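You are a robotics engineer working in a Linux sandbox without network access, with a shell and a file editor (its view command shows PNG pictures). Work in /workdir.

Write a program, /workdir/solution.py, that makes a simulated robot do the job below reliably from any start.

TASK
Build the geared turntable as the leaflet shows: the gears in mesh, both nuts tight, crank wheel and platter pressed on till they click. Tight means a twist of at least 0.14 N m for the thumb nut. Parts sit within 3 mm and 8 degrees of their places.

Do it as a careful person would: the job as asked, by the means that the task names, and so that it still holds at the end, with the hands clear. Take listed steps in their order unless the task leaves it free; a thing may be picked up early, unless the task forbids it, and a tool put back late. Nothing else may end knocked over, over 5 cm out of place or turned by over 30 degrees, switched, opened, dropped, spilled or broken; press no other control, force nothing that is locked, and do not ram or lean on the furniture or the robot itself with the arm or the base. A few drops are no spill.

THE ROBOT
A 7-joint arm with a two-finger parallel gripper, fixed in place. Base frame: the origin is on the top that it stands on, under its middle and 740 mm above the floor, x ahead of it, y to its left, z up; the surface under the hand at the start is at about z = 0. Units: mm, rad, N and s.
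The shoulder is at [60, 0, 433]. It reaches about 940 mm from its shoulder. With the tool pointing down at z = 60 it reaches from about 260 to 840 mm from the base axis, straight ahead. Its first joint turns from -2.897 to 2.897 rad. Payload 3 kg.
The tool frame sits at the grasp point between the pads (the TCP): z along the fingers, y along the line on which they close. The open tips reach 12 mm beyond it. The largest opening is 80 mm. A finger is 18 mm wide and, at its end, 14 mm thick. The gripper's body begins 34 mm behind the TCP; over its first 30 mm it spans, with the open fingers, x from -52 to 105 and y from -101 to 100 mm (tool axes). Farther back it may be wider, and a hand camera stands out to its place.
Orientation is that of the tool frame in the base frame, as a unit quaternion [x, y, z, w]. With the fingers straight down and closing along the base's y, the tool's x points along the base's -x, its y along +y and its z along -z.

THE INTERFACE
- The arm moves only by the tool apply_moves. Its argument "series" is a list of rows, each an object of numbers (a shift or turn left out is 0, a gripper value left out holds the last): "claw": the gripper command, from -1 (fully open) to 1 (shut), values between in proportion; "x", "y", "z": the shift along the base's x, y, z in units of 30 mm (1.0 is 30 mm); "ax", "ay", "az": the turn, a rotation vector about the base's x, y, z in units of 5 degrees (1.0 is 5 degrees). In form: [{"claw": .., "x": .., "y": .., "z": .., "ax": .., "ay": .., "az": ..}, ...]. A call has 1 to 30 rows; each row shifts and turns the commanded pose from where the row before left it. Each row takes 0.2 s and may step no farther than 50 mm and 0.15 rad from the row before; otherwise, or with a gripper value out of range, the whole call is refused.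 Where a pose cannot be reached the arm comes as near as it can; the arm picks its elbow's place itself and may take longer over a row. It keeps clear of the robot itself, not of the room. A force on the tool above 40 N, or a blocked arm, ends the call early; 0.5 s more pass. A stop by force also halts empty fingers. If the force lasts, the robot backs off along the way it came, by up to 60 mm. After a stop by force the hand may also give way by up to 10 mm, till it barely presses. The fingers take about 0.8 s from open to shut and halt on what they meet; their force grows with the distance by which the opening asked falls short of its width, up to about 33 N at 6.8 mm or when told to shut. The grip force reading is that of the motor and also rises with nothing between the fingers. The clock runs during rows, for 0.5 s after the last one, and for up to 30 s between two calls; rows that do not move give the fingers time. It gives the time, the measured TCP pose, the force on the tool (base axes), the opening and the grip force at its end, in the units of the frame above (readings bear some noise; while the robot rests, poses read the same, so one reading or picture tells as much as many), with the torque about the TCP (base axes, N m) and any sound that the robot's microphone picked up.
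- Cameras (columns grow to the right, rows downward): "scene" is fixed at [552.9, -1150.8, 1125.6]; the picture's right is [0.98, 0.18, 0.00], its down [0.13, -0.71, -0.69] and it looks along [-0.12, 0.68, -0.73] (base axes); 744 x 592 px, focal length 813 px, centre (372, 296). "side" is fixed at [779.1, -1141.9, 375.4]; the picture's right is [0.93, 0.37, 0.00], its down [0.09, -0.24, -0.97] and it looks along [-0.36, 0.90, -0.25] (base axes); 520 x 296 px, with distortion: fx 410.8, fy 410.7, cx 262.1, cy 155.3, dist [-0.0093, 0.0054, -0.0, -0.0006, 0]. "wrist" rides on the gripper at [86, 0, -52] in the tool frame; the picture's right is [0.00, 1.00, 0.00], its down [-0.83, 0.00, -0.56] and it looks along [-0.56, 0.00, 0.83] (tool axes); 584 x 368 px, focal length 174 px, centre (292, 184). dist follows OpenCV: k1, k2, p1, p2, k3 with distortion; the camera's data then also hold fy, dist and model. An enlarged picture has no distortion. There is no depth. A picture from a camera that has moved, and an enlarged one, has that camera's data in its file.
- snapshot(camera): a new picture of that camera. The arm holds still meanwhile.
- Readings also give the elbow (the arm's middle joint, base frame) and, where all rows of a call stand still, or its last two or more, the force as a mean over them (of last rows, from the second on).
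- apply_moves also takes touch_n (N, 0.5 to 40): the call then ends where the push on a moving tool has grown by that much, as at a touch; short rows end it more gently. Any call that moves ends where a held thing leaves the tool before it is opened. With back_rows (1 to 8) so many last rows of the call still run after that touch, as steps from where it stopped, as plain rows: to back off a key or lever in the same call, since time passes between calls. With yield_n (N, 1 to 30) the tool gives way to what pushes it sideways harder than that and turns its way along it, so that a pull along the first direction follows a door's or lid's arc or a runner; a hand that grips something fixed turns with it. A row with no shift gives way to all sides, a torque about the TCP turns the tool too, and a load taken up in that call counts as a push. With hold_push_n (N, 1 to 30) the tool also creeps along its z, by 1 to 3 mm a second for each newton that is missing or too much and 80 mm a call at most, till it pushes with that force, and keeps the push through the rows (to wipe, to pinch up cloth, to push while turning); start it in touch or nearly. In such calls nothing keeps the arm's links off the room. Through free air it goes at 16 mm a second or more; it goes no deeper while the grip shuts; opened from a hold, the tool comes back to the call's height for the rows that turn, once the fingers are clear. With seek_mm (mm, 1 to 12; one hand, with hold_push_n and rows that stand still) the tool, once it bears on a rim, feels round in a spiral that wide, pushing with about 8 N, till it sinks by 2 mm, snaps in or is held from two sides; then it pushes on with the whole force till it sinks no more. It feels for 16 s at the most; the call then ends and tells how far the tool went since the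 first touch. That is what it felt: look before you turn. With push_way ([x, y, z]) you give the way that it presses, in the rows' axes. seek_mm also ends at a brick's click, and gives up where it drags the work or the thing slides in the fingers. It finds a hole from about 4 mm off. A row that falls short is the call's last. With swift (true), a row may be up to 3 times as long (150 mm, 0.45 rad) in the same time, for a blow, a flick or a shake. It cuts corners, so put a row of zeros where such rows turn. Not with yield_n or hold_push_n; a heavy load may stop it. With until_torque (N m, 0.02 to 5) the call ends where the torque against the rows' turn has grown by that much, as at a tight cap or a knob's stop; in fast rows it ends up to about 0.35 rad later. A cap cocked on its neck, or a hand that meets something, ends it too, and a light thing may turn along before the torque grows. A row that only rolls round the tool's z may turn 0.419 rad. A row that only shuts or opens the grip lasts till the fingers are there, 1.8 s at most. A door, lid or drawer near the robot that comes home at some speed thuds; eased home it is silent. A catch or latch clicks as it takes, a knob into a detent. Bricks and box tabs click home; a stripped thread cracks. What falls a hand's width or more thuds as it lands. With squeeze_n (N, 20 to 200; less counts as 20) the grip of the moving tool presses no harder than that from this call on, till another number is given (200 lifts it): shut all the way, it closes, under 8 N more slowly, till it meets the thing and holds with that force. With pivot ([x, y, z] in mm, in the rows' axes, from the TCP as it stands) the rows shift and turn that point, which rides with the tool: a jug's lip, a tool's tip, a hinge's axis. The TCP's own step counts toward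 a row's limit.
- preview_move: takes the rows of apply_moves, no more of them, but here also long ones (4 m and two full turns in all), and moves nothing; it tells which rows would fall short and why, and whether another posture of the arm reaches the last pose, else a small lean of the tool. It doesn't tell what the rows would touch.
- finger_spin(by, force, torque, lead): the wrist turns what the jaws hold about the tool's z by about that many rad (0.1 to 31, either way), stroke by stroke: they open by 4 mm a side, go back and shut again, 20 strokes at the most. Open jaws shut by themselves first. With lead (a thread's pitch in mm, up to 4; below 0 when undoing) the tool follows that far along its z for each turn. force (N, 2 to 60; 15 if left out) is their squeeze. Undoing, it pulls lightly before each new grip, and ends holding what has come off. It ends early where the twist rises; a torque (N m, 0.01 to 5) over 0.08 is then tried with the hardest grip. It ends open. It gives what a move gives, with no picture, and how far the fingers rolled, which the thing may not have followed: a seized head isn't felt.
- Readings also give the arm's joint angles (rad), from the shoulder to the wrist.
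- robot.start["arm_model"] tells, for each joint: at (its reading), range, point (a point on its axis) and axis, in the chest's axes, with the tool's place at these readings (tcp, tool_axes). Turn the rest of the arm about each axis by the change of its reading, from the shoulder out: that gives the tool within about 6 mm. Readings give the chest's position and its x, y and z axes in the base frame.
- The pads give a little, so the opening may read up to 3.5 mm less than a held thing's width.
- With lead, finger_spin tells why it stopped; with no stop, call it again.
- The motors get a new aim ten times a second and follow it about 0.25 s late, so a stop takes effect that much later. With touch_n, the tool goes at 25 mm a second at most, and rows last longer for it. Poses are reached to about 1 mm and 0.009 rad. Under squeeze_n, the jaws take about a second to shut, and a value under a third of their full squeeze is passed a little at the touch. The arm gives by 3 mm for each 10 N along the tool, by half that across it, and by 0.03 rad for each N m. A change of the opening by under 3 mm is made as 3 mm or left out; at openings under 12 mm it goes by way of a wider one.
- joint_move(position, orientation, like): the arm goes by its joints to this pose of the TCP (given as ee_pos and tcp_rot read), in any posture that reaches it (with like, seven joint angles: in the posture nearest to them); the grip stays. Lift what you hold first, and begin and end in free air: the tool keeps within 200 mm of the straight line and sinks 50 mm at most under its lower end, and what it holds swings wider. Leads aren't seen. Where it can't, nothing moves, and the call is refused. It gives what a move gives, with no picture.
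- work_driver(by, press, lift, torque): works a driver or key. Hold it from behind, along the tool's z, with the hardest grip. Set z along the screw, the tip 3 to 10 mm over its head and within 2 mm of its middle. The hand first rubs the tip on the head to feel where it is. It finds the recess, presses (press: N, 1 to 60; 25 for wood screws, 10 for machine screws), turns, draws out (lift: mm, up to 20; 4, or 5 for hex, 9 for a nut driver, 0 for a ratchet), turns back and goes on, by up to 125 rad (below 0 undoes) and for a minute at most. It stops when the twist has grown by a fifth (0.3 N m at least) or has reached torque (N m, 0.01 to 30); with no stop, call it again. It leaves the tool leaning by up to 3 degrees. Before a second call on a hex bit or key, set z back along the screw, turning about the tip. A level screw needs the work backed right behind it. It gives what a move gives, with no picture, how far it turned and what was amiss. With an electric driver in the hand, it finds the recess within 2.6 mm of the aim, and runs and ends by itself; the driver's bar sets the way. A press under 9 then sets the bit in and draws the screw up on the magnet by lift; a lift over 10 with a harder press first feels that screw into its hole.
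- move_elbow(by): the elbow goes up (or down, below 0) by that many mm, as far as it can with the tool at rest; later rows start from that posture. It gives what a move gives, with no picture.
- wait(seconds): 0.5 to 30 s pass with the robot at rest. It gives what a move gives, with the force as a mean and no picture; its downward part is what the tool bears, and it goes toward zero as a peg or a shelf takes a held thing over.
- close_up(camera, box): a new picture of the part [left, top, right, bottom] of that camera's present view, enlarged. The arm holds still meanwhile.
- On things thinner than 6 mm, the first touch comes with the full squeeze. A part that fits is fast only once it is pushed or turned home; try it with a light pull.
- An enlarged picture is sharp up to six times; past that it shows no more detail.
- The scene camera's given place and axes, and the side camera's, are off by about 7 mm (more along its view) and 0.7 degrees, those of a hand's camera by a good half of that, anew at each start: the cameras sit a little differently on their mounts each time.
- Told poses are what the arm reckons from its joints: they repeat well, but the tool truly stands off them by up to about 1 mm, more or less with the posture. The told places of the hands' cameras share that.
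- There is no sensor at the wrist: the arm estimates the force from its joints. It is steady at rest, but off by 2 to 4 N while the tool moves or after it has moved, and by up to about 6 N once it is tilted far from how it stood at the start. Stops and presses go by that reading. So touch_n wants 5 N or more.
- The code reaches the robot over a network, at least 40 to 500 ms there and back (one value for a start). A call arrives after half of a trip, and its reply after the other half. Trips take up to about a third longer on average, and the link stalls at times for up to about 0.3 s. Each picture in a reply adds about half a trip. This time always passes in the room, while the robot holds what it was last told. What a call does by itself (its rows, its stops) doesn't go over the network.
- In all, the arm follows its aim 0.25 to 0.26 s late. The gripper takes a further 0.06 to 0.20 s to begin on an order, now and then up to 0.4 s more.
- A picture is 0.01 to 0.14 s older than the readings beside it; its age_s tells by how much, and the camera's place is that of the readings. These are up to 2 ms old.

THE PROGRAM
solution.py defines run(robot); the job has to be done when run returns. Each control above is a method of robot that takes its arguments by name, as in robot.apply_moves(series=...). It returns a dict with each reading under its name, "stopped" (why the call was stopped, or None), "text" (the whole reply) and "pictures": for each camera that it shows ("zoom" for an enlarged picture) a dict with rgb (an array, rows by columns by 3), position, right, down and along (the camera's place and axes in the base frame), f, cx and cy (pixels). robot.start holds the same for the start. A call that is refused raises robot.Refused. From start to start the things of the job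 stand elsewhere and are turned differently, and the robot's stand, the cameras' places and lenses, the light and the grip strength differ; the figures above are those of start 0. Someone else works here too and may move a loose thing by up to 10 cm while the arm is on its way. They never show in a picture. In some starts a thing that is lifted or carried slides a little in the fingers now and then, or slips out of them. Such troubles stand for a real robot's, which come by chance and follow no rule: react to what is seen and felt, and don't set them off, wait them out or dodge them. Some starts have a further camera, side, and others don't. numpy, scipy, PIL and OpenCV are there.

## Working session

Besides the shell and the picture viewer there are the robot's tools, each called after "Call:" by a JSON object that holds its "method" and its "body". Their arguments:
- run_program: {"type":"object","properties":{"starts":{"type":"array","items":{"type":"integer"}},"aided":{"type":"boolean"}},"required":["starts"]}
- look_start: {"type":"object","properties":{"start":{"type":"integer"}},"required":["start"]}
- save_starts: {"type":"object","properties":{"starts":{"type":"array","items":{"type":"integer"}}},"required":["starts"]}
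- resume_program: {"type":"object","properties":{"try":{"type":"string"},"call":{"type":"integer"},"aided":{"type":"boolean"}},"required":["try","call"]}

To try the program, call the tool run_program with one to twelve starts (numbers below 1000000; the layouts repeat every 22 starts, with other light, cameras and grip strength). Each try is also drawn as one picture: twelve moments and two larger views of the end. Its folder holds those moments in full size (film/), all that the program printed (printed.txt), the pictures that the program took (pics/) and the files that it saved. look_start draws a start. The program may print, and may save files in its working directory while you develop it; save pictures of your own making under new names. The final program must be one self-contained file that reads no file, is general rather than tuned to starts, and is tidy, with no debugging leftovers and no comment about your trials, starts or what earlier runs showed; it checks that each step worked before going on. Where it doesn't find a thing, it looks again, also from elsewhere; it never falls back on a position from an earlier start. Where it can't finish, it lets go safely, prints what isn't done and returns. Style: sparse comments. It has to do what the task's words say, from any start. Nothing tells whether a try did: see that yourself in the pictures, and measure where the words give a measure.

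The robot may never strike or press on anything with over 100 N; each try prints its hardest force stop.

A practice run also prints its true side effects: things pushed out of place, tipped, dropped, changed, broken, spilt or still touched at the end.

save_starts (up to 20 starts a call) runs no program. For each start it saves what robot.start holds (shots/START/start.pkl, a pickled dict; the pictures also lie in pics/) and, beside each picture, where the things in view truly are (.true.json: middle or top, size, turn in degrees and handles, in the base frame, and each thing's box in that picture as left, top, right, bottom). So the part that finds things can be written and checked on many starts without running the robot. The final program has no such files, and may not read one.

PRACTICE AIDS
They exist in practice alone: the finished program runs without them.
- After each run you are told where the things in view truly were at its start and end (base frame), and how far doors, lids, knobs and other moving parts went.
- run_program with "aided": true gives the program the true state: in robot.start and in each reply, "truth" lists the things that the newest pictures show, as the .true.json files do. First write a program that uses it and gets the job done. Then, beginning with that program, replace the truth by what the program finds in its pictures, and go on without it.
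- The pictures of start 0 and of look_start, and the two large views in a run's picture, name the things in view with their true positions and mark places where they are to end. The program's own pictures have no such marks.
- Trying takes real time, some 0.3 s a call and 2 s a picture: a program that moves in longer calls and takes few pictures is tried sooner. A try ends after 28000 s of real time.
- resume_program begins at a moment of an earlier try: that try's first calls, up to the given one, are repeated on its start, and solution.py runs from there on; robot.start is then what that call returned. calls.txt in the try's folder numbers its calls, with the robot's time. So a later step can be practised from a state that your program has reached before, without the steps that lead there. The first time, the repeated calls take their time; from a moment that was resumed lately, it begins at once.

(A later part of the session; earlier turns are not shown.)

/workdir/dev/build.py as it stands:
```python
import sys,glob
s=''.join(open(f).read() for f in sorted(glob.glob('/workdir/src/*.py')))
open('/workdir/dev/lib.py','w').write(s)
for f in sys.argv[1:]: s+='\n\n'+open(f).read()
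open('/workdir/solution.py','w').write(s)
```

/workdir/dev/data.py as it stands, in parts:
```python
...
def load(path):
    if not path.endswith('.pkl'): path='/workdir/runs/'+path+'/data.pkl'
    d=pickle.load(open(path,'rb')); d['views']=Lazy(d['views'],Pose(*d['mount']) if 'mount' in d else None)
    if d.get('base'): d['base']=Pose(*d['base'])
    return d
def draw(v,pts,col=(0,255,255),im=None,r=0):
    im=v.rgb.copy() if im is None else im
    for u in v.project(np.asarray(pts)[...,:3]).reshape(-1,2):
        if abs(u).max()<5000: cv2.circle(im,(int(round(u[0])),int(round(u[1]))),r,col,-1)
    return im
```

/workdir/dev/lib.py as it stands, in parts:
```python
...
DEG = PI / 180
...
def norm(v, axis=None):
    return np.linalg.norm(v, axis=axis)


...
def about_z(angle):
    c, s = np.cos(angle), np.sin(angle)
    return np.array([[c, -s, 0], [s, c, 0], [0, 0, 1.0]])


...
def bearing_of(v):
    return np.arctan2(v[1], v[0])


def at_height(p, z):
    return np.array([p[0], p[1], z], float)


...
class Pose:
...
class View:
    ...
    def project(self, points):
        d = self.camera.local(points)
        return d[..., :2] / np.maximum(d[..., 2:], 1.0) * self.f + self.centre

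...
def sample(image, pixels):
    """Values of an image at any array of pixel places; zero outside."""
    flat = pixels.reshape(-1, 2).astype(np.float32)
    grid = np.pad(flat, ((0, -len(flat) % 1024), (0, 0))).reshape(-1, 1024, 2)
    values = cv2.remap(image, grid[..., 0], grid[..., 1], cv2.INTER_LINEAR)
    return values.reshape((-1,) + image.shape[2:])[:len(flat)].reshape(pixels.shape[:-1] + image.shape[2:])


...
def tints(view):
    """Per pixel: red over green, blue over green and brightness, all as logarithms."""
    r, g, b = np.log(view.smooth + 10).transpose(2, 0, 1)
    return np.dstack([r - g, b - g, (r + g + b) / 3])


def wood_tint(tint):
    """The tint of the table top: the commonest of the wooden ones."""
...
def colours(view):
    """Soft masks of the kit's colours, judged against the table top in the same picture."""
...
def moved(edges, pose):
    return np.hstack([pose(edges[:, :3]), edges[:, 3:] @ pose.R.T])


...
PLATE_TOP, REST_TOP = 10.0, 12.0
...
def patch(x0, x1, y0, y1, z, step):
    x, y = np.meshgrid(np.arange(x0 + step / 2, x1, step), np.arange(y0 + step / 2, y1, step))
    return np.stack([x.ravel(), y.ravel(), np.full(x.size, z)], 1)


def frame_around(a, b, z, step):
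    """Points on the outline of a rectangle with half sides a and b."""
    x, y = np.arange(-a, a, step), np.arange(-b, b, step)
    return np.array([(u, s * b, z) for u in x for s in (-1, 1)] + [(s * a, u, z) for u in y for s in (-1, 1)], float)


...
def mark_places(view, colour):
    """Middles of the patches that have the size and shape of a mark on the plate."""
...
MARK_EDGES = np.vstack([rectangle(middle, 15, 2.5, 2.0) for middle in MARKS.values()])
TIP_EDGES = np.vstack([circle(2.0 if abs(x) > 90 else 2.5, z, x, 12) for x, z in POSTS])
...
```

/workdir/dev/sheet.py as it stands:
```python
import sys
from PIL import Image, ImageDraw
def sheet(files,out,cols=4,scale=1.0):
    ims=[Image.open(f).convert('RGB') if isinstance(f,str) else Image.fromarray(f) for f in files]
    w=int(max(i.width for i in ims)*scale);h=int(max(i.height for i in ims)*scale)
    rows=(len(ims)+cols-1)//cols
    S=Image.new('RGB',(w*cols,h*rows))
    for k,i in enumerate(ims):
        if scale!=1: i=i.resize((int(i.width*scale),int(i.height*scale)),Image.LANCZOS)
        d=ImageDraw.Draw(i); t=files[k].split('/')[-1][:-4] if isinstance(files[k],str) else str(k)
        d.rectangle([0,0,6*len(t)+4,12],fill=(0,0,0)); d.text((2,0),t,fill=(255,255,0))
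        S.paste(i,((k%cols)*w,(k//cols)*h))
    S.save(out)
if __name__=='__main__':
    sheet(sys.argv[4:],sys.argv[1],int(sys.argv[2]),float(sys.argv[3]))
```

```bash
cd /workdir; cat src/ef_fallen.py; cat dev/main5.py dev/keep.py dev/trace.py dev/lg.py
```

```text
# ---------------------------------------------------------------- fallen parts

PLATE_BOX = grid_of([-112, 112], [-40, 40], [0, PLATE_TOP])
BOARD = np.array([(x, 0, 0) + h * BOARD_RISE for x in (-BOARD_HALF, BOARD_HALF) for h in (0, 120)])
GOOD_OUTLINE, GOOD_OVERLAP = 0.48, 0.62


def disc(size):
    return cv2.getStructuringElement(cv2.MORPH_ELLIPSE, (size, size))


def cover(view, bodies, margin=0.0):
    """A soft mask of the pixels that these convex bodies cover."""
    image = np.zeros(view.size[::-1], np.uint8)
    for points in bodies:
        if view.camera.local(points)[:, 2].min() > 10:
            rim = cv2.convexHull((16 * view.project(points)).astype(np.int32))
            cv2.fillConvexPoly(image, rim, 255, cv2.LINE_AA, 4)
            if margin:
                cv2.polylines(image, [rim], True, 255, int(2 * margin * view.scale(points[0])) + 1, cv2.LINE_AA, 4)
    return ramp(cv2.GaussianBlur(image / np.float32(255), (0, 0), 0.8), 0.5, 1)


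def grey_mask(view, plate, kind):
    """The black pillars are darker than both plate and table; the other grey parts are paler than the plate."""
    grey, tint = colours(view)["neutral"], tints(view)
    light, wood = tint[..., 2], wood_tint(tint)[2]
    bare = light[plate * grey > 0.5]
    contrast = light - (np.median(bare) if len(bare) else wood)
    if kind is PILLAR:
        return grey * (plate * ramp(contrast, -0.1, -0.35) + (1 - plate) * ramp(light - wood, -0.3, -0.6))
    return plate * grey * ramp(contrast, 0.15, 0.4) + (1 - plate) * np.maximum(grey, ramp(shade(view), 0.1, 0.22))


def traces(view, room, kind):
    """What may be a stray part of that kind in the picture, and how much each pixel can tell."""
    masks, base = colours(view), room.base
    mask, plate, posts = masks[kind.colour], cover(view, [base.pose(PLATE_BOX)], 1.5), list(base.bodies[:len(POSTS)])
    alike, others = [room.leaflet(BOARD)] if room.leaflet else [], []
    for thing in room.things(base, room.fallen):
        shares_colour = thing.kind.colour == kind.colour or {thing.kind.colour, kind.colour} == {"neutral", "blue"}
        (alike if shares_colour else others).extend(thing.bodies)
    if kind.colour == "neutral":
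        mask = grey_mask(view, plate, kind)
        alike += posts
    if kind in (CRANK, PLATTER):
        mask = np.maximum(mask, masks["neutral"] * (1 - cover(view, others + posts + [base.pose(PLATE_BOX)], 1.5)))
    alike += [base.pose(middle + grid_of([-15, 15], [-2.5, 2.5], [0])) for middle in MARKS.values()]
    mask = cv2.morphologyEx(mask, cv2.MORPH_CLOSE, disc(2 * int(view.f / 200) + 3))
    pixels = np.dstack(np.meshgrid(*map(np.arange, view.size)))
    weight = (1 - cover(view, alike, 2)) * np.maximum(mask, 1 - cover(view, others + posts, 1))
    weight *= clear_of_hand(view, view.on_plane(pixels, 0))
    return mask * weight, weight


def strays(view, room, kind):
    """Places of the patches that no known thing accounts for, each with how far its size is off."""
    found, size = [], int(6 * view.scale(room.base.pose.p)) | 1
    mask = cv2.morphologyEx(traces(view, room, kind)[0], cv2.MORPH_OPEN, disc(size))
    for pixels in blobs(cv2.morphologyEx(mask, cv2.MORPH_CLOSE, disc(5 * size if kind is BRIDGE else size)), 8):
        ray = view.on_plane(pixels.mean(0), np.arange(90.0, 9, -2)[:, None])
        hits = np.flatnonzero(room.distance(ray) < 0)
        ray = ray[:hits[0] + 1] if len(hits) else ray
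        place = ray[-5:][0] if len(hits) else ray[-1]
        if ray[0, 2] < 91 and room.in_bounds(ray[-1]):
            share = len(pixels) / max(cover(view, placed(kind, place, np.eye(3)).bodies).sum(), 1)
            if 0.2 < share < 3:
                found.append((abs(np.log(share)), place))
    return found


def crossing(views, masks):
    """The point where the sight lines through the masks' middles meet."""
    lines, sums = 1e-6 * np.eye(3), np.zeros(3)
    for view, mask in zip(views, masks):
        m = cv2.moments(mask)
        if m["m00"] > 1:
            way = unit(view.on_plane([m["m10"] / m["m00"], m["m01"] / m["m00"]], 0) - view.camera.p)
            across = np.eye(3) - np.outer(way, way)
            lines, sums = lines + across, sums + across @ view.camera.p
    return np.linalg.solve(lines, sums)


def attitudes(kind, step):
    if kind is BRIDGE:
        return [about_z(yaw) @ turn([roll, 0, 0]) for yaw, roll in grid_of(np.arange(0, PI, 5 * DEG), np.arange(6) * PI / 6)]
    return [about_z(heading) @ turn([0, tilt, 0]) @ about_z(spin)
            for tilt in np.arange(0, (PI / 2 if kind.reversible else PI) + 0.01, step)
            for heading in np.linspace(0, 2 * PI, max(1, round(2 * PI / step * np.sin(tilt))), endpoint=False)
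            for spin in np.arange(4 if kind is CRANK else 1) * PI / 2]


def placed(kind, middle, R):
    return Thing(kind, Pose(middle - R @ UP * kind.height / 2, R))


def unrest(room, thing):
    """By how many mm the part floats over the things around it, or is sunk into them."""
    points = thing.pose(thing.kind.hull)
    return max(0, abs(min(points[:, 2].min() - room.level, room.distance(points, [room.fallen]).min())) - 1)


def likely_middles(views, masks, weights, room, kind, place):
    """The free points near that place which lie deepest in the masks of all views."""
    points = place + grid_of(steps(33, 1.5), steps(33, 1.5), steps(42, 1.5))
    gaps = np.minimum(points[:, 2] - room.level, room.distance(points, [room.fallen]))
    points = points[(gaps > 1) & (gaps < kind.radius + kind.height / 2)]
    support = sum(sample(cv2.GaussianBlur(mask + 0.4 * (1 - weight), (0, 0), 3 * view.scale(place)), view.project(points))
                  for view, mask, weight in zip(views, masks, weights))
    return points[np.argsort(-support)[:1200]]


def polished(thing, merit_of):
    """Climbs to the best pose nearby."""
    size, thing.merit = np.ptp(thing.kind.hull, axis=0)[[[1, 2], [0, 2], [0, 1]]].max(1) / 2, merit_of(thing)
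    for step in (3, 1.5, 0.7, 0.35):
        for _ in range(5):
            before = thing
            for change in np.vstack([np.eye(6), -np.eye(6)]) * step:
                trial = placed(thing.kind, thing.middle + change[:3], thing.pose.R @ turn(change[3:] / size))
                trial.merit = merit_of(trial)
                thing = trial if trial.merit > thing.merit else thing
            if thing is before:
                break
    return thing


def by_silhouettes(views, masks, weights, room, kind, centre):
    """Poses whose silhouettes overlap well with the masks."""
    frame = box_around(centre, np.hypot(kind.radius, kind.height / 2) + 12, centre[2] - 25, centre[2] + 25)
    masks = [mask * cover(view, [frame]) for view, mask in zip(views, masks)]
    centre = crossing(views, masks)

    def drawn(thing):
        return [cover(view, thing.bodies) * weight for view, weight in zip(views, weights)]

    def merit_of(thing):
        pairs = list(zip(drawn(thing), masks))
        overlap = sum(np.minimum(*pair).sum() for pair in pairs) / (1 + sum(np.maximum(*pair).sum() for pair in pairs))
        return overlap - 0.012 * unrest(room, thing)

    trials = [placed(kind, 2 * centre - crossing(views, drawn(placed(kind, centre, R))), R) for R in attitudes(kind, PI / 8)]
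    return [polished(trial, merit_of) for trial in sorted(trials, key=merit_of)[-6:]]


def filling(views, masks, weights, thing, shifts=np.zeros((1, 3))):
    """For each shift, the share of the part's core that lies in the masks."""
    core = thing.middle + 0.85 * (thing.pose(thing.kind.hull) - thing.middle) + shifts[:, None]
    inside, seen = (sum(sample(image, view.project(core)).mean(1) for view, image in zip(views, images)) for images in (masks, weights))
    return inside / np.maximum(seen, 0.5 * len(views))


def evenly(view, thing, others=()):
    """The visible edge samples, thinned where they crowd in the picture."""
    edges = moved(outline(view, thing, others), thing.pose)
    cells = (view.project(edges[:, :3]) / (2 * view.scale(thing.middle))).round()
    return edges[np.unique(cells, axis=0, return_index=True)[1]]


def by_edges(views, masks, weights, room, kind, middles):
    """Poses whose outlines lie near the pictures' edges."""
    fields, trials, shifts = [ridges(view, 1.4 * view.scale(middles[0])) for view in views], [], middles - middles[0]
    for R in attitudes(kind, PI / 12):
        thing = placed(kind, middles[0], R)
        scores = filling(views, masks, weights, thing, shifts)
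        for view, field in zip(views, fields):
            edges = evenly(view, thing)
            if len(edges):
                scores += agreement(view, field, edges, shifts) / len(views)
        trials.append(placed(kind, middles[np.argmax(scores)], R))
        trials[-1].merit = scores.max() - 0.012 * unrest(room, trials[-1])
    return sorted(trials, key=lambda trial: trial.merit)[-6:]


def sharpened(views, masks, weights, room, thing):
    """Fits the pose to the edges, and judges it by them and by the masks."""
    known, fields, freedom = room.things(room.fallen), [ridges(view, 1.2) for view in views], [2, 2, 2, 0.2, 0.2, 0]

    def on_edges(part, shifts=np.zeros((1, 3))):
        seen = [evenly(view, part, known) for view in views]
        total = sum(len(edges) * agreement(view, field, edges, shifts) for view, field, edges in zip(views, fields, seen) if len(edges))
        return (total + np.zeros(len(shifts))) / max(sum(map(len, seen)), 0.6 * sum(len(evenly(view, part)) for view in views), 60)

    if thing.kind is BRIDGE:
        slides, freedom = steps(30, 0.7)[:, None] * thing.pose.R[:, 0], [2, 2, 2, 0.2, 0.03, 0.03]
        thing = refine(views, thing, freedom, thing.pose.R, known, (2.5,))
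        thing.pose = thing.pose.shifted(slides[np.argmax(on_edges(thing, slides))])
    fit = refine(views, thing, freedom, thing.pose.R, known, (2.5, 1.5, 0.8, 0.5))
    fit.merit = on_edges(fit)[0] - max(0, 0.6 - filling(views, masks, weights, fit)[0]) - 0.03 * unrest(room, fit)
    return fit


def match_fallen(views, room, kind, place):
    """The part, in any attitude, that rests on something near that place and agrees with the views; or None."""
    plain = kind.underside is not None
    detail = 2.5 if plain else max(1.0, 36 / np.hypot(kind.radius, kind.height / 2))
    views = [view.shrunk(min(1.0, detail / view.scale(place))) for view in views]
    evidence = (views, *zip(*(traces(view, room, kind) for view in views)), room)
    middles = place[None] if kind is BRIDGE else likely_middles(*evidence, kind, place)
    fits = by_silhouettes(*evidence, kind, middles[:200].mean(0))
    if plain:
        fits += [] if kind is BRIDGE else by_edges(*evidence, kind, middles)
        fits = [sharpened(*evidence, fit) for fit in fits]
    best = max(fits, key=lambda fit: fit.merit)
    return best if best.merit > (GOOD_OUTLINE if plain else GOOD_OVERLAP) else None


def fallen_holds(thing):
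    """Costs, places, tool axes and widths of holds: across the part, best so that one go stands it up, or on its ends."""
    kind = thing.kind
    turns = [(lean, tool_axes(heading, lean)) for lean in steps(PI, 5 * DEG) for heading in np.arange(24) * PI / 12]
    for pose in [thing.pose] + [other_way_up(thing).pose] * kind.reversible:
        for (x, radius, low, high), (lean, R) in itertools.product(kind.solids, turns):
            if high - low >= 6:
                cost = min(22, max(0, lean - 50 * DEG, -25 * DEG - lean) / (1.5 * DEG)) + abs(x) / 5 + 20 / (high - low)
                for extra, z in ((0, max((low + high) / 2, high - 10)), (9, high - 1), (11, low + 1)):
                    yield cost + extra, pose([x, 0, z]), pose.R @ R, 2 * radius
    if kind.radius < 15:
        for heading, side in itertools.product(steps(PI, 10 * DEG), (-1, 1)):
            yield 28, thing.middle, thing.pose.R @ about_z(heading) @ turn([side * PI / 2, 0, 0]), kind.height


def bridge_holds(thing):
    """The same for the bridge, which is held by its edges or by its faces."""
    for x, side, heading, lean in itertools.product(steps(75, 15), range(4), (0, PI), steps(45, 9) * DEG):
        R = thing.pose.R @ turn([side * PI / 2, 0, 0]) @ tool_axes(heading, lean)
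        yield abs(x) / 4, thing.pose([x, 0, 3]) + 2 * UP, R, 6 if side % 2 else 26


def rests(held, opening):
    """Costs, tool axes and TCP heights with which the held part can be let go over the table, the most upright first."""
    axis, found = held.pose.R[:, 2], []
    leans = [tool_axes(0, lean * DEG) for lean in steps(60, 5)] + [FLIP @ turn([side * 22 * DEG, 0, 0]) for side in (-1, 1)]
    for R in [turn(swing(FLIP @ axis, UP)) @ FLIP] + leans:
        foot = (held.pose(held.kind.hull) @ R[2]).min()
        lowest = min(foot, (finger_points(opening)[:, :3] @ R[2]).min() - 0.5, (BODY[:, :3] @ R[2] - BODY[:, 3]).min() - 4)
        if foot - lowest < 3.5:
            found.append((np.arccos(np.clip(R[2] @ axis, -1, 1)) / DEG + 4 * (foot - lowest) + 5 * (1 + R[2, 2]), R, -lowest))
    return sorted(found, key=lambda entry: entry[0])


def held_by(tool, thing):
    """The part in the tool's axes; where both ends are alike, that one counts as the top which is easier to raise."""
    flip = thing.kind.reversible and thing.pose.R[:, 2] @ tool.R @ [0.5, 0, -1] < 0
    return Thing(thing.kind, tool.inverse() @ (other_way_up(thing) if flip else thing).pose)


def fallen_grasps(room, thing):
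    def graded(anchor, R, grip, slide, depth, play):
        pose, opening = Pose(anchor - R @ [slide, 0, depth], R), min(80.0, grip.width + play)
        fingers = pose(finger_points(opening)[:, :3])
        pose = pose.shifted(UP * max(0, (room.floor(fingers) + 1.5 - fingers[:, 2]).max()))
        along, _, deep = pose.local(anchor)
        if abs(along) < 7 and deep < 10 and thing.distance(pose(finger_points(grip.width + 1)[:, :3])).min() > -0.5:
            result = graded_grasp(room, thing, Grasp(pose, grip, opening, False))
            for cost, _, _ in rests(held_by(pose, thing), opening) if result else []:
                return result[0] - 5 + min(cost, 70) / 5 + max(0, deep - 8), result[1]

    holds = bridge_holds(thing) if thing.kind is BRIDGE else fallen_holds(thing)
    options = [(cost + extra + np.arccos(min(1, -R[2, 2])) / (12 * DEG), anchor, R, Grip(0, width), slide, depth, play)
               for cost, anchor, R, width in holds if -R[2, 2] > np.cos(56 * DEG) and abs(R[2, 1]) < 0.6
               for extra, depth, play in ((0, 3, 14), (2, 8, 14), (5, 3, 7), (7, 8, 7)) for slide in (0, -4, 4)]
    return cheapest_first(options, graded)
ARMED=[None];CUR=[None];RNG=[None]
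class Done(BaseException): pass
class Inj(Proxy):
    def apply_moves(s,**k):
        rows=k['series']; f=Proxy.__getattr__(s,'apply_moves'); b=B[0]
        if b.arm.reply['time']>CAP: raise Done()
        if ARMED[0] and b.held and len(rows)>4 and 'touch_n' not in k:
            side=sum(abs(r.get('x',0))+abs(r.get('y',0)) for r in rows); up=sum(r.get('z',0) for r in rows)
            n=None
            if ARMED[0]=='lift' and up>2: n=int(RNG[0].integers(3,6))
            if ARMED[0]=='carry' and side>1.5 and b.grasp.plain and up<2: n=int(RNG[0].integers(0,max(1,len(rows)-4)))
            if n is not None:
                how=ARMED[0]; ARMED[0]=None
                rows=[dict(r) for r in rows[:n+3]]; rows[n]['claw']=-0.3 if b.arm.width<35 else -1
                arm=b.arm; arm.read(f(series=rows)); arm.aim=arm.pose; LOG('DROPPED '+b.held.kind.name+f' {how} at {arm.pose.p.round()} base{b.room.base.pose.local(arm.pose.p)[:2].round()}'); b.held=None
                raise Trouble('injected')
        return f(**k)
def truths(kind): return str([(e['centre'],e['tilt']) for e in TRUTH[0] or [] if kind.name in e['name'] and not(kind is BRIDGE and 'pillar' in e['name']) or e['tilt']>10 and 'leaf' not in e['name']])
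_scan=Bench.scan
def scan(s,*a):
    _scan(s,*a)
    if sys._getframe(1).f_code.co_name in('recover','rescue'): LOG(f'  TRUE {truths(CUR[0].kind)} count{s.count(CUR[0].kind)} '+str([round(float(t.merit),2) for t in s.room.loose if t.kind is CUR[0].kind]))
Bench.scan=scan
def quick_nut(s,step):
    s.lower(step.z,speed=5); LOG(f'  NUT left {s.above(step.z):.1f}'); s.fast=s.above(step.z)>3
def run(robot):
    global SEATED
    b=B[0]=Builder(Inj(robot)); rng=RNG[0]=np.random.default_rng(int(robot.start['pictures']['scene']['rgb'].sum())+SEED)
    Builder.screw_down=quick_nut
    todo=rng.choice(15,NDROP,replace=False,p=np.array(WEIGHTS)/sum(WEIGHTS)); ok=[]
    try:
        b.survey()
        for k,step in enumerate(STEPS):
            CUR[0]=step; SEATED=7 if step.kind is NUT else 2; t0=b.arm.reply['time']
            ARMED[0]=(('lift' if rng.random()<0.25 else 'carry') if k in todo else None)
            b.build(step)
            if k in todo: ok.append(f"{step.kind.name.split()[0][:4]}:{b.arm.reply['time']-t0:.0f}")
        b.withdraw()
    except (Exception,Done) as e: print('FAILED',CUR[0] and CUR[0].kind.name,traceback.format_exc()[-250:])
    print(len(b.room.built),'built; troubles',sum('TROUBLE' in l and 'inject' not in l for l in LOGS),'t',b.arm.reply['time'],*ok)
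    dump(b)
SEED=0;NDROP=6;CAP=3200;WEIGHTS=[1,1,1.5,1,1.5,1,1,1,1.5,1.5,3,2,2,2,2]
import pickle
SAVED=[]
np.set_printoptions(precision=2,suppress=True,linewidth=200)
def keep(tag,v,**k):
    SAVED.append(dict(tag=tag,rgb=cv2.imencode('.png',v.rgb)[1],f=v.f,cx=v.centre[0]+.5,cy=v.centre[1]+.5,tool=None if v.tool is None else (v.tool.p,v.tool.R),cam=(v.camera.p,v.camera.R),width=v.width,**k)); return v
def revive(robot):
    robot.start['pictures']={n:robot.snapshot(camera=n)['pictures'][n] for n in('wrist','scene')}
import traceback,time,sys
def trace(cls,name,fmt):
    f=getattr(cls,name)
    def g(self,*a,**k):
        r=f(self,*a,**k)
        try: t=fmt(self,r,*a,**k)
        except Exception as e: t='FMT '+repr(e)
        if t: LOG(t)
        return r
    setattr(cls,name,g)
LOGS=[];B=[None];TRUTH=[None];NC=[0]
class Proxy:
    def __init__(s,r): s.r=r; s.start=r.start; s.Refused=r.Refused
    def __getattr__(s,n):
        def g(**k):
            NC[0]+=1; x=getattr(s.r,n)(**k)
            if x.get('pictures'): TRUTH[0]=x.get('truth')
            if n=='preview_move' and 'every row is in reach' not in x['text']: LOG('    preview '+x['text'][:170].replace('\n',' ')+f" q{np.round(B[0].arm.reply['joint angles'],2)}")
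            return x
        return g
def LOG(t): LOGS.append(f"[{B[0].arm.reply['time']:.0f} c{NC[0]} v{len(SAVED)}] {t}")
def pv(P): return f'{P.p.round(1)} t{np.degrees(np.arcsin(P.R[:2,2])).round(1)} y{P.yaw/DEG:.1f}'
def tru(t):
    if not TRUTH[0]: return ''
    c=[e for e in TRUTH[0] if t.kind.name in e['name'] and not(t.kind is BRIDGE and 'pillar' in e['name'])]
    if not c: return ' T none'
    e=min(c,key=lambda e:norm(e['centre']-t.middle))
    return f" Terr{(t.middle-e['centre']).round(1)} y{e['yaw']:.0f} t{e['tilt']}"
KEYS={'stops so far','stopped','text','time','ee_pos','tcp_rot','wrist_force','mean force','torque','gripper_width','grasp_force','joint angles','elbow','pictures','truth','chest position','chest axes',"joints allow a turn about the tool's z of"}
def on_call(s,r,name,**k):
    x={a:b for a,b in r.items() if a not in KEYS and not a.startswith('stopped')}
    st=r['stopped'] and r['stopped'].replace('the force on the tool changed by as much as was asked','touch').replace('stopped in ','').split('; the commanded')[0][:150]
    if st or x or name!='apply_moves': return f"   {sys._getframe(3).f_code.co_name}/{sys._getframe(4).f_code.co_name} {name if name!='apply_moves' else ''} {st} {x or ''} p{s.pose.p} F{s.force.round()} w{s.width}"
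trace(Arm,'call',on_call)
def on_look(s,v,*a):
    b=B[0];keep(sys._getframe(2).f_code.co_name,v,held=b.held and (b.held.kind.name,b.held.pose.p,b.held.pose.R),truth=TRUTH[0],base=b.room.base and (b.room.base.pose.p,b.room.base.pose.R),built=[(t.kind.name,t.pose.p,t.pose.R) for t in b.room.built],call=NC[0],loose=[(t.kind.name,t.pose.p,t.pose.R) for t in b.room.loose])
trace(Eyes,'look',on_look)
def ti(s,*a):
    Exception.__init__(s,*a); LOG('TROUBLE '+str(a[0])[:200]+' @'+'<'.join(f.name for f in traceback.extract_stack()[::-1][1:12] if f.name not in('g','run','<module>','_run_code','_run_module_as_main')))
Trouble.__init__=ti
trace(Bench,'calibrate',lambda s,r:f'CAL {(WRIST_MOUNT.inverse()@s.eyes.mount).p} {turn_of((WRIST_MOUNT.inverse()@s.eyes.mount).R)*1e3} base {pv(s.room.base.pose)}')
trace(Bench,'survey',lambda s,r:f'SURVEY leaflet {s.room.leaflet and s.room.leaflet.p.round()} n={len(s.room.loose)} '+' '.join(f'{t.kind.name[:3]}{t.kind.name.split()[-1][:2]}:{t.merit:.2f}' for t in s.room.loose))
trace(Bench,'line_up',lambda s,r,k:f'LINEUP {k.name} {pv(r[0].pose)} m{r[0].merit:.2f} lean{norm(split(r[1].pose.R)[1])/DEG:.0f} plain{r[1].plain}'+tru(r[0]))
trace(Bench,'seen_in_hand',lambda s,r,*a,**k:f'  hand {pv(r.pose)} m{r.merit:.2f} was {s.held.pose.p.round(1)} w{s.arm.width}'+tru(Thing(r.kind,s.arm.pose@r.pose)))
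trace(Bench,'set_aside',lambda s,r:f'ASIDE {r.round()}')
trace(Builder,'recover',lambda s,r,*a:f'RECOVERED')
trace(Bench,'examine',lambda s,r,k,p:f'EXAMINE {k.name} at {p.round()} -> '+(f'{r.middle.round(1)} ax{r.pose.R[:,2].round(2)} m{r.merit:.2f}'+tru(r) if r else 'None'))
trace(Bench,'first_in_reach',lambda s,r,c,k:f'  grasp {r.pose.p.round()} z{r.pose.R[:,2].round(2)} open{r.opening:.0f}' if not r.plain else None)
def fb(s,r,spread):
    c=s.room.base.pose.inverse()@r.pose; return f'  base{spread} {c.p[:2].round(2)} {c.yaw/DEG:.2f} m{r.merit:.2f}'
trace(Builder,'fit_base',fb)
trace(Builder,'lower',lambda s,r,z,**k:f'  lower {z}: {s.above(z):.1f} F{s.push():.0f}')
trace(Builder,'seek',lambda s,r,w:f'  SEEK foot{s.above(0):.1f} F{s.push():.0f}')
trace(Builder,'press',lambda s,r,z,f,*a:f'  press {z:.1f}: {s.above(z):.1f} F{s.push():.0f}/{f:.0f}')
trace(Builder,'stroke',lambda s,r,a,*x,**k:f"  STROKE {a} z{s.arm.pose.p[2]} F{s.arm.force.round()} q7 {s.arm.reply['joint angles'][6]}")
trace(Builder,'turn_in',lambda s,r,a:f'  TURNIN foot{s.above(0):.1f}')
trace(Builder,'twist',lambda s,r:f'  TWIST {r:.3f}')
trace(Builder,'inspect',lambda s,r,st:f'INSPECT {st.kind.name} '+(f'{(s.room.base.pose.local(r.pose.p)-[st.x,0,st.z]).round(2)} y{r.pose.yaw/DEG:.1f} m{r.merit:.2f}'+tru(r) if r else 'None'))
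def dump(b):
    open('log.txt','w').write('\n'.join(LOGS)+'\n')
    r=b.room
    pickle.dump(dict(views=SAVED,base=r.base and (r.base.pose.p,r.base.pose.R),mount=(b.eyes.mount.p,b.eyes.mount.R),leaflet=r.leaflet and (r.leaflet.p,r.leaflet.R),
        loose=[(t.kind.name,t.pose.p,t.pose.R) for t in r.loose],built=[(t.kind.name,t.pose.p,t.pose.R) for t in r.built]),open('data.pkl','wb'))
import sys,re
run=sys.argv[1]; pat=sys.argv[2] if len(sys.argv)>2 else 'TROUBLE'
lo,hi=(map(int,sys.argv[3].split('-')) if len(sys.argv)>3 else (0,1e9))
for l in open(f'/workdir/runs/{run}/log.txt'):
    l=re.sub(r",? ?'stops so far': '[^']*'","",l.rstrip())
    if re.search(r"\S+/\S+  None \{\}",l): continue
    l=l.replace('it sank and bears again, or is held from two sides','sank').replace("'the tool went since the first touch': ",'').replace('the twist at the wrist rose to the torque asked for','twist').replace('the torque grew by the amount asked','torque')
    m=re.match(r'\[(\d+) c(\d+)',l)
    if m and lo<=int(m[2])<=hi and re.search(pat,l): print(re.sub(' +',' ',l)[:190])
```

```bash
cd /workdir; cat dev/data.py dev/s1.py dev/t22.py dev/ed.py dev/main1.py; ls runs | tail -8; ls runs/037_start30; cat runs/037_start30/log.txt | cut -c1-200 | head -20
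```

```text
import sys; sys.path.insert(0,'/workdir/dev')
from lib import *
import pickle,json,glob
from sheet import sheet
np.set_printoptions(precision=2,suppress=True,linewidth=200)
K={k.name:k for k in SMALL_KINDS+[BRIDGE]}
class Lazy:
    def __init__(s,es,mount): s.es,s.mount=es,mount
    def __len__(s): return len(s.es)
    def tags(s,*t): return [i for i,e in enumerate(s.es) if e['tag'] in t]
    def __getitem__(s,i):
        e=s.es[i]; mount=s.mount
        tool=None if e['tool'] is None else Pose(*e['tool'])
        cam=Pose(*e['cam']) if tool is None or mount is None else tool@mount
        v=View(dict(rgb=cv2.imdecode(e['rgb'],1),f=e['f'],cx=e['cx'],cy=e['cy']),cam,tool,e.get('width',80)); v.tag=e['tag']; v.e=e; v.truth=e.get('truth')
        v.held=e.get('held') and Thing(K[e['held'][0]],Pose(*e['held'][1:]))
        v.base=e.get('base') and Thing(BASE,Pose(*e['base'])); v.built=[Thing(K[n],Pose(p,R)) for n,p,R in e.get('built',[])]
        return v
def load(path):
    if not path.endswith('.pkl'): path='/workdir/runs/'+path+'/data.pkl'
    d=pickle.load(open(path,'rb')); d['views']=Lazy(d['views'],Pose(*d['mount']) if 'mount' in d else None)
    if d.get('base'): d['base']=Pose(*d['base'])
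    return d
def draw(v,pts,col=(0,255,255),im=None,r=0):
    im=v.rgb.copy() if im is None else im
    for u in v.project(np.asarray(pts)[...,:3]).reshape(-1,2):
        if abs(u).max()<5000: cv2.circle(im,(int(round(u[0])),int(round(u[1]))),r,col,-1)
    return im
from data import *
import sys
ims=[]
for a in sys.argv[4:]:
    run,idx=a.split(':'); d=load(run); V=d['views']
    ims+=[V[int(i)].rgb for i in idx.split(',')]
sheet(ims,sys.argv[1],int(sys.argv[2]),float(sys.argv[3]))
from data import *
import time
def room_of(d,v):
    r=Room(); r.base=v.base; r.built=v.built; r.leaflet=d['leaflet'] and Pose(*d['leaflet']); r.level=v.base.pose.p[2]
    r.loose=[Thing(K[n],Pose(p,R)) for n,p,R in v.e['loose']]
    for t in r.loose:
        if t.kind is BRIDGE: r.rest=rest_under(t)
    return r
if __name__=='__main__':
  for run,kind,lo,hi in (('030_start4',LONG_SPACER,95,177),('030_start7',DOUBLE_GEAR,156,346)):
    d=load(run); V=d['views']
    for i in range(lo,hi):
        if V.es[i]['tag']!='scan': continue
        v=V[i]; r=room_of(d,v); t=time.time(); s=strays(v,r,kind)
        print(run,i,v.tag,v.tool.p.round(),[p.round() for p in s],f'{time.time()-t:.1f}s',len(r.loose))
    print([ (e['name'],e['centre'],e['tilt'],e['yaw']) for e in V[hi-1].truth or [] if kind.name in e['name']])
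def sub(p,old,new,cnt=1):
    s=open(p).read(); assert old in s,(p,old[:60]); open(p,'w').write(s.replace(old,new,cnt))
def span(p,a,b,new):
    s=open(p).read(); i=s.index(a); j=s.index(b,i) if b else len(s); open(p,'w').write(s[:i]+new+s[j:])
A,B_,C,D,E_,F,G,H=['/workdir/src/'+n for n in 'a_core.py b_view.py c_parts.py d_site.py e_plan.py f_bench.py g_build.py h_run.py'.split()]
_run=run;_bi=Builder.__init__
def bi(s,robot): _bi(s,robot); B[0]=s
Builder.__init__=bi
def run(robot):
    try: _run(Proxy(robot))
    except Exception: print(traceback.format_exc()[-600:])
    print(len(B[0].room.built),'built; troubles',sum('TROUBLE' in l for l in LOGS),'t',B[0].arm.reply['time'])
    dump(B[0])
036_start6
036_start8
037_start22
037_start24
037_start27
037_start30
037_start34
037_start38
calls.txt
data.pkl
film
film.png
log.txt
pics
printed.txt
solution.py
[47 c41 v18] TROUBLE the hand camera's calibration does not fit @calibrate<calibrate<survey
```

```bash
cd /workdir/dev; python3 build.py >/dev/null; cat > t37.py <<'E'
from data import *
d=load('037_start30'); V=d['views']; print([ (i,e['tag']) for i,e in enumerate(V.es)])
base=d['base']; print(base.p,base.yaw/DEG,[ (e['centre'],e['yaw']) for e in V[0].truth if 'base' in e['name']])
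ims=[]
for i in range(len(V)):
    v=V[i]; ims.append(draw(v,moved(np.vstack([MARK_EDGES,TIP_EDGES]),base)))
sheet(ims,'/tmp/a.png',3,0.9)
E
python3 t37.py
```

```text
[(0, 'locate_base'), (1, 'survey'), (2, 'survey'), (3, 'survey'), (4, 'calibrate'), (5, 'calibrate'), (6, 'calibrate'), (7, 'calibrate'), (8, 'calibrate'), (9, 'calibrate'), (10, 'calibrate'), (11, 'calibrate'), (12, 'calibrate'), (13, 'calibrate'), (14, 'calibrate'), (15, 'calibrate'), (16, 'calibrate'), (17, 'calibrate')]
[584.81  72.55   0.  ] 30.156359002210642 [([481.0, 297.0, 32.0], -135.0)]
```

View /tmp/a.png

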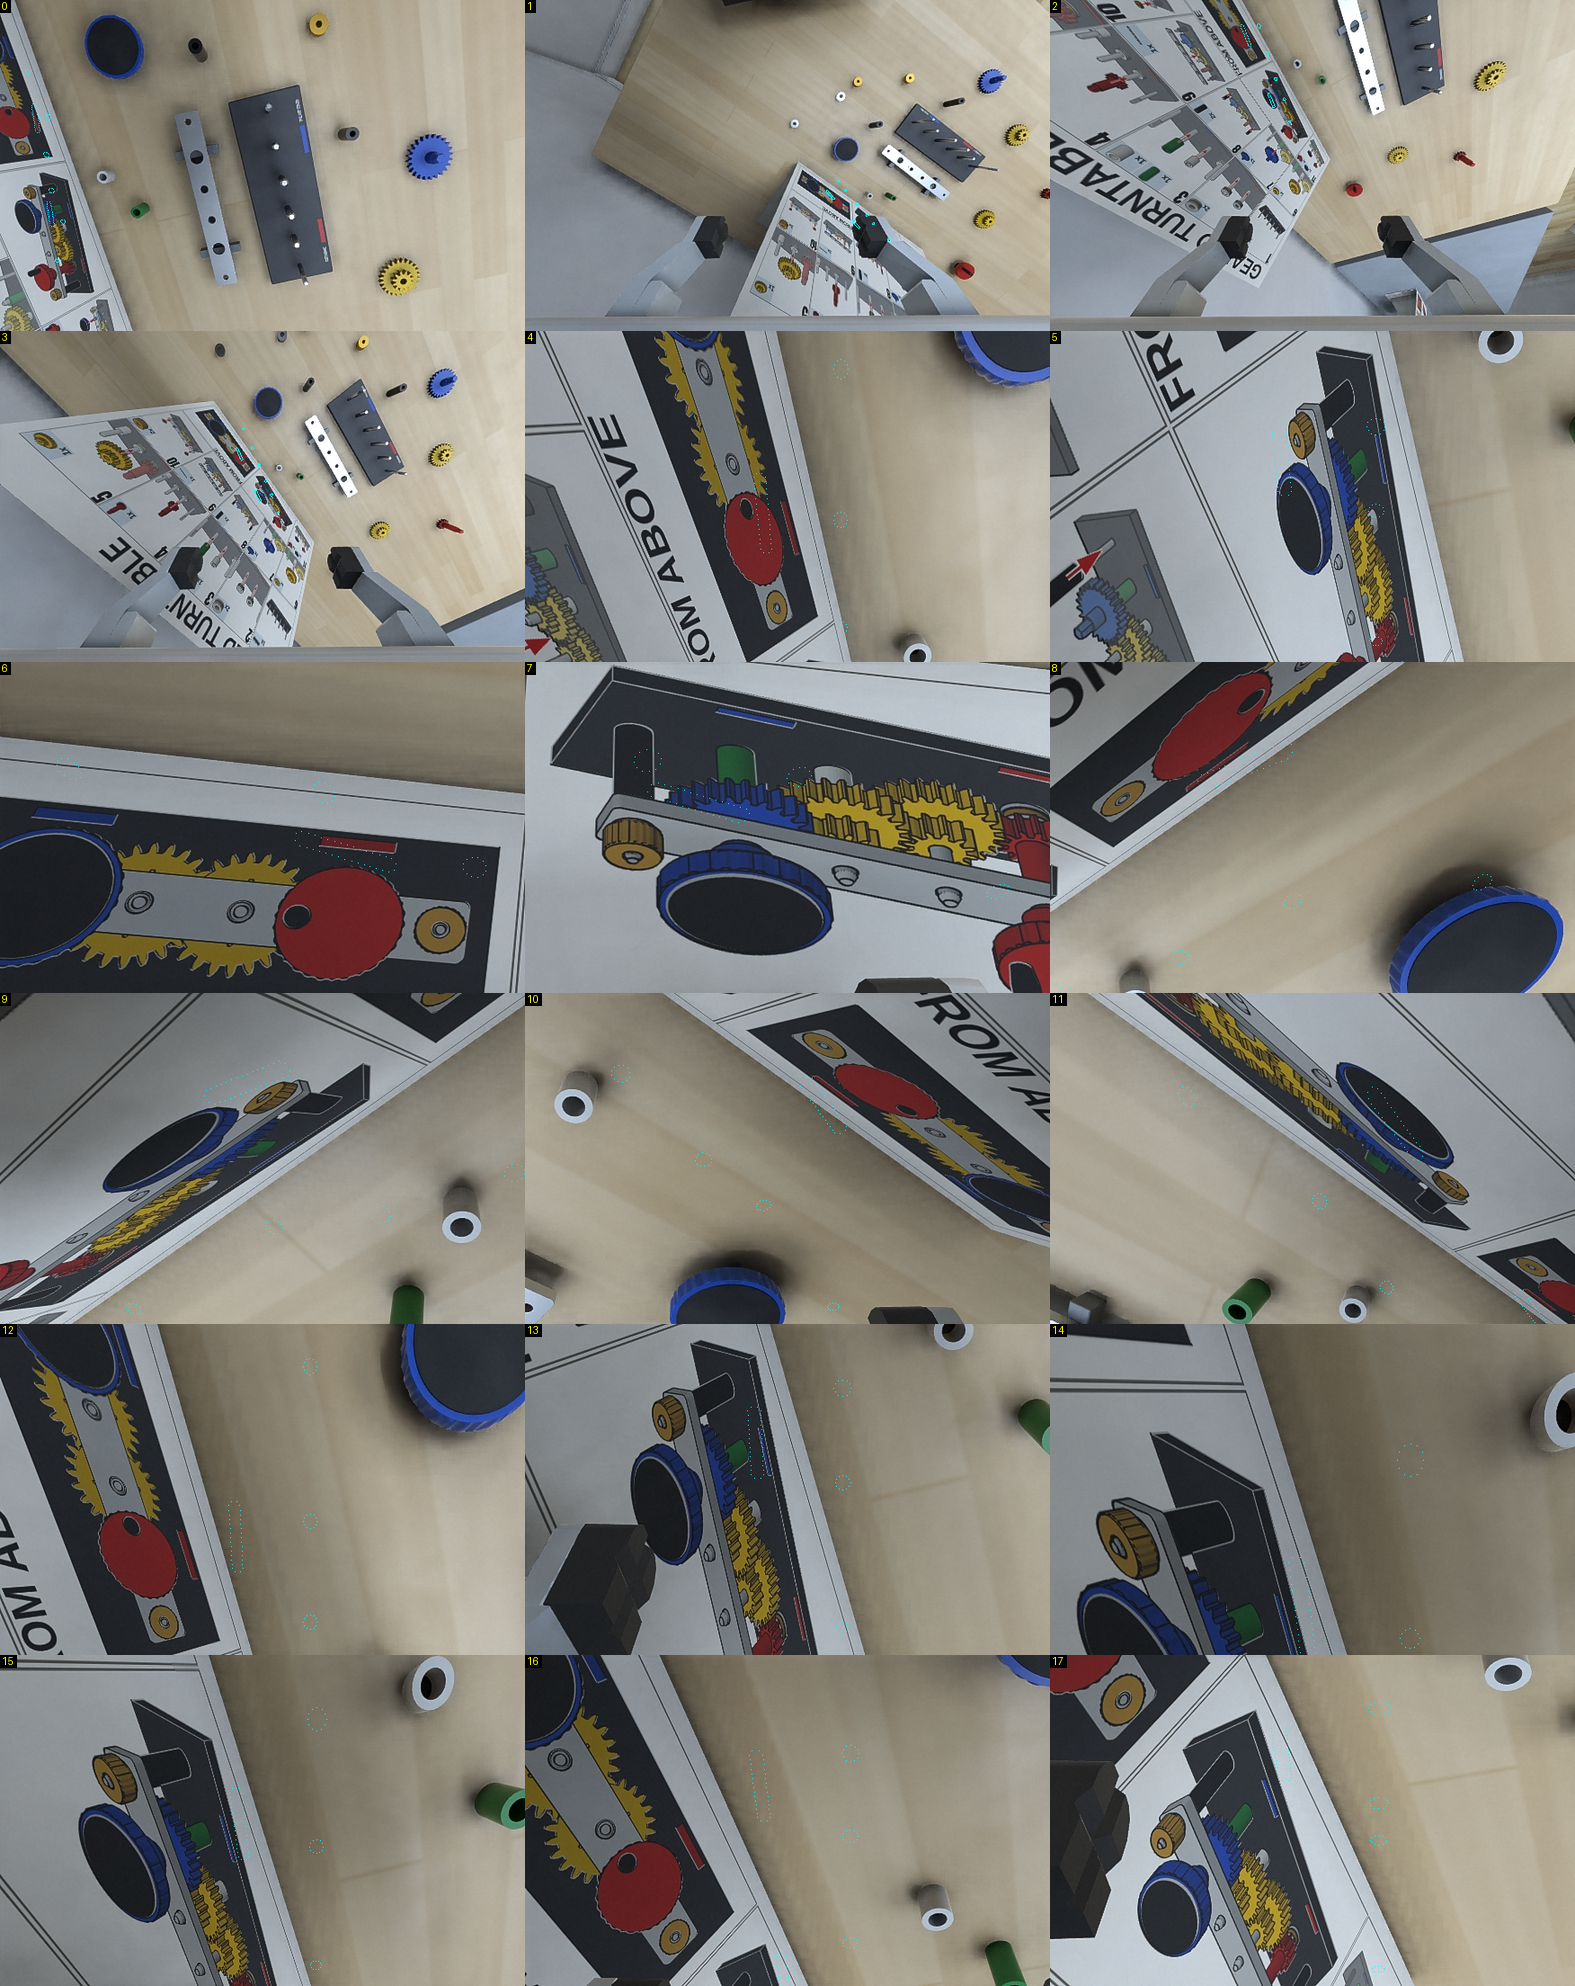

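```bash
cd /workdir/dev; cat > t37.py <<'E'
from data import *
d=load('037_start30'); V=d['views']
for i in (0,1,2,3):
    view=V[i]; masks=colours(view)
    print(i,[p.round() for p in mark_places(view,'red')],[p.round() for p in mark_places(view,'blue')])
    plate, around = patch(-104, 104, -28, 34, PLATE_TOP, 8), frame_around(124, 54, 0, 8)
    for red, blue in itertools.product(mark_places(view, "red"), mark_places(view, "blue")):
        if abs(norm(blue - red) - 109.5) < 25:
            R = about_z(bearing_of(blue - red))
            pose = Pose(at_height((red + blue) / 2 + R @ [0, 34.5, 0], 0), R)
            print('  ',pose.p.round(),norm(blue-red),sample(masks["neutral"], view.project(pose(plate))).mean(),sample(masks["wood"], view.project(pose(around))).mean())
v=V[0]; m=colours(v); print(wood_tint(tints(v)))
sheet([v.rgb]+[cv2.cvtColor((m[k]*255).astype(np.uint8),cv2.COLOR_GRAY2RGB) for k in('red','blue','neutral')],'/tmp/a.png',2,1.3)
E
python3 t37.py; ls ../runs/037_start30/pics | head; sed -n 1,8p ../runs/037_start30/calls.txt | cut -c1-200
```

```text
0 [array([558.,  17.,  10.]), array([494., 360.,  10.])] [array([416., 282.,  10.]), array([647.,  69.,  10.]), array([633.,  88.,  10.])]
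   [585.  73.   0.] 102.87210608508528 0.6706351 0.33660862
   [571.  77.   0.] 103.41557342492771 0.5908895 0.36055747
   [480. 297.   0.] 110.49527327987987 0.6339052 0.21938144
1 [array([495., 362.,  10.])] [array([894., 154.,  10.])]
2 [array([493., 361.,  10.])] [array([635.,  80.,  10.]), array([638.,  67.,  10.])]
3 [array([495., 362.,  10.])] [array([571.,  40.,  10.]), array([ 698., -316.,   10.]), array([ 738., -297.,   10.]), array([714., -21.,  10.]), array([704., 153.,  10.]), array([761.,  -7.,  10.]), array([ 868., -502.,   10.]), array([779., 181.,  10.]), array([ 860., -295.,   10.]), array([801., 200.,  10.]), array([ 945., -528.,   10.]), array([857., 363.,  10.]), array([1045., -406.,   10.]), array([1042., -303.,   10.]), array([1047., -150.,   10.]), array([1027.,   20.,   10.]), array([1107., -484.,   10.]), array([960., 631.,  10.]), array([1088.,  -51.,   10.]), array([1206., -495.,   10.]), array([1157.,  -13.,   10.]), array([1211., -450.,   10.]), array([1168.,  151.,   10.]), array([1192.,  -25.,   10.])]
[ 0.04 -0.37  4.88]
000_scene.json
000_scene.png
000_side.json
000_side.png
000_wrist.json
000_wrist.png
005_zoom.json
005_zoom.png
008_zoom.json
008_zoom.png
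1 1.4 s apply_moves
2 1.6 s preview_move
3 5.1 s apply_moves
4 5.3 s close_up
5 5.6 s preview_move
6 9.4 s apply_moves
7 9.6 s close_up
8 9.9 s preview_move
```

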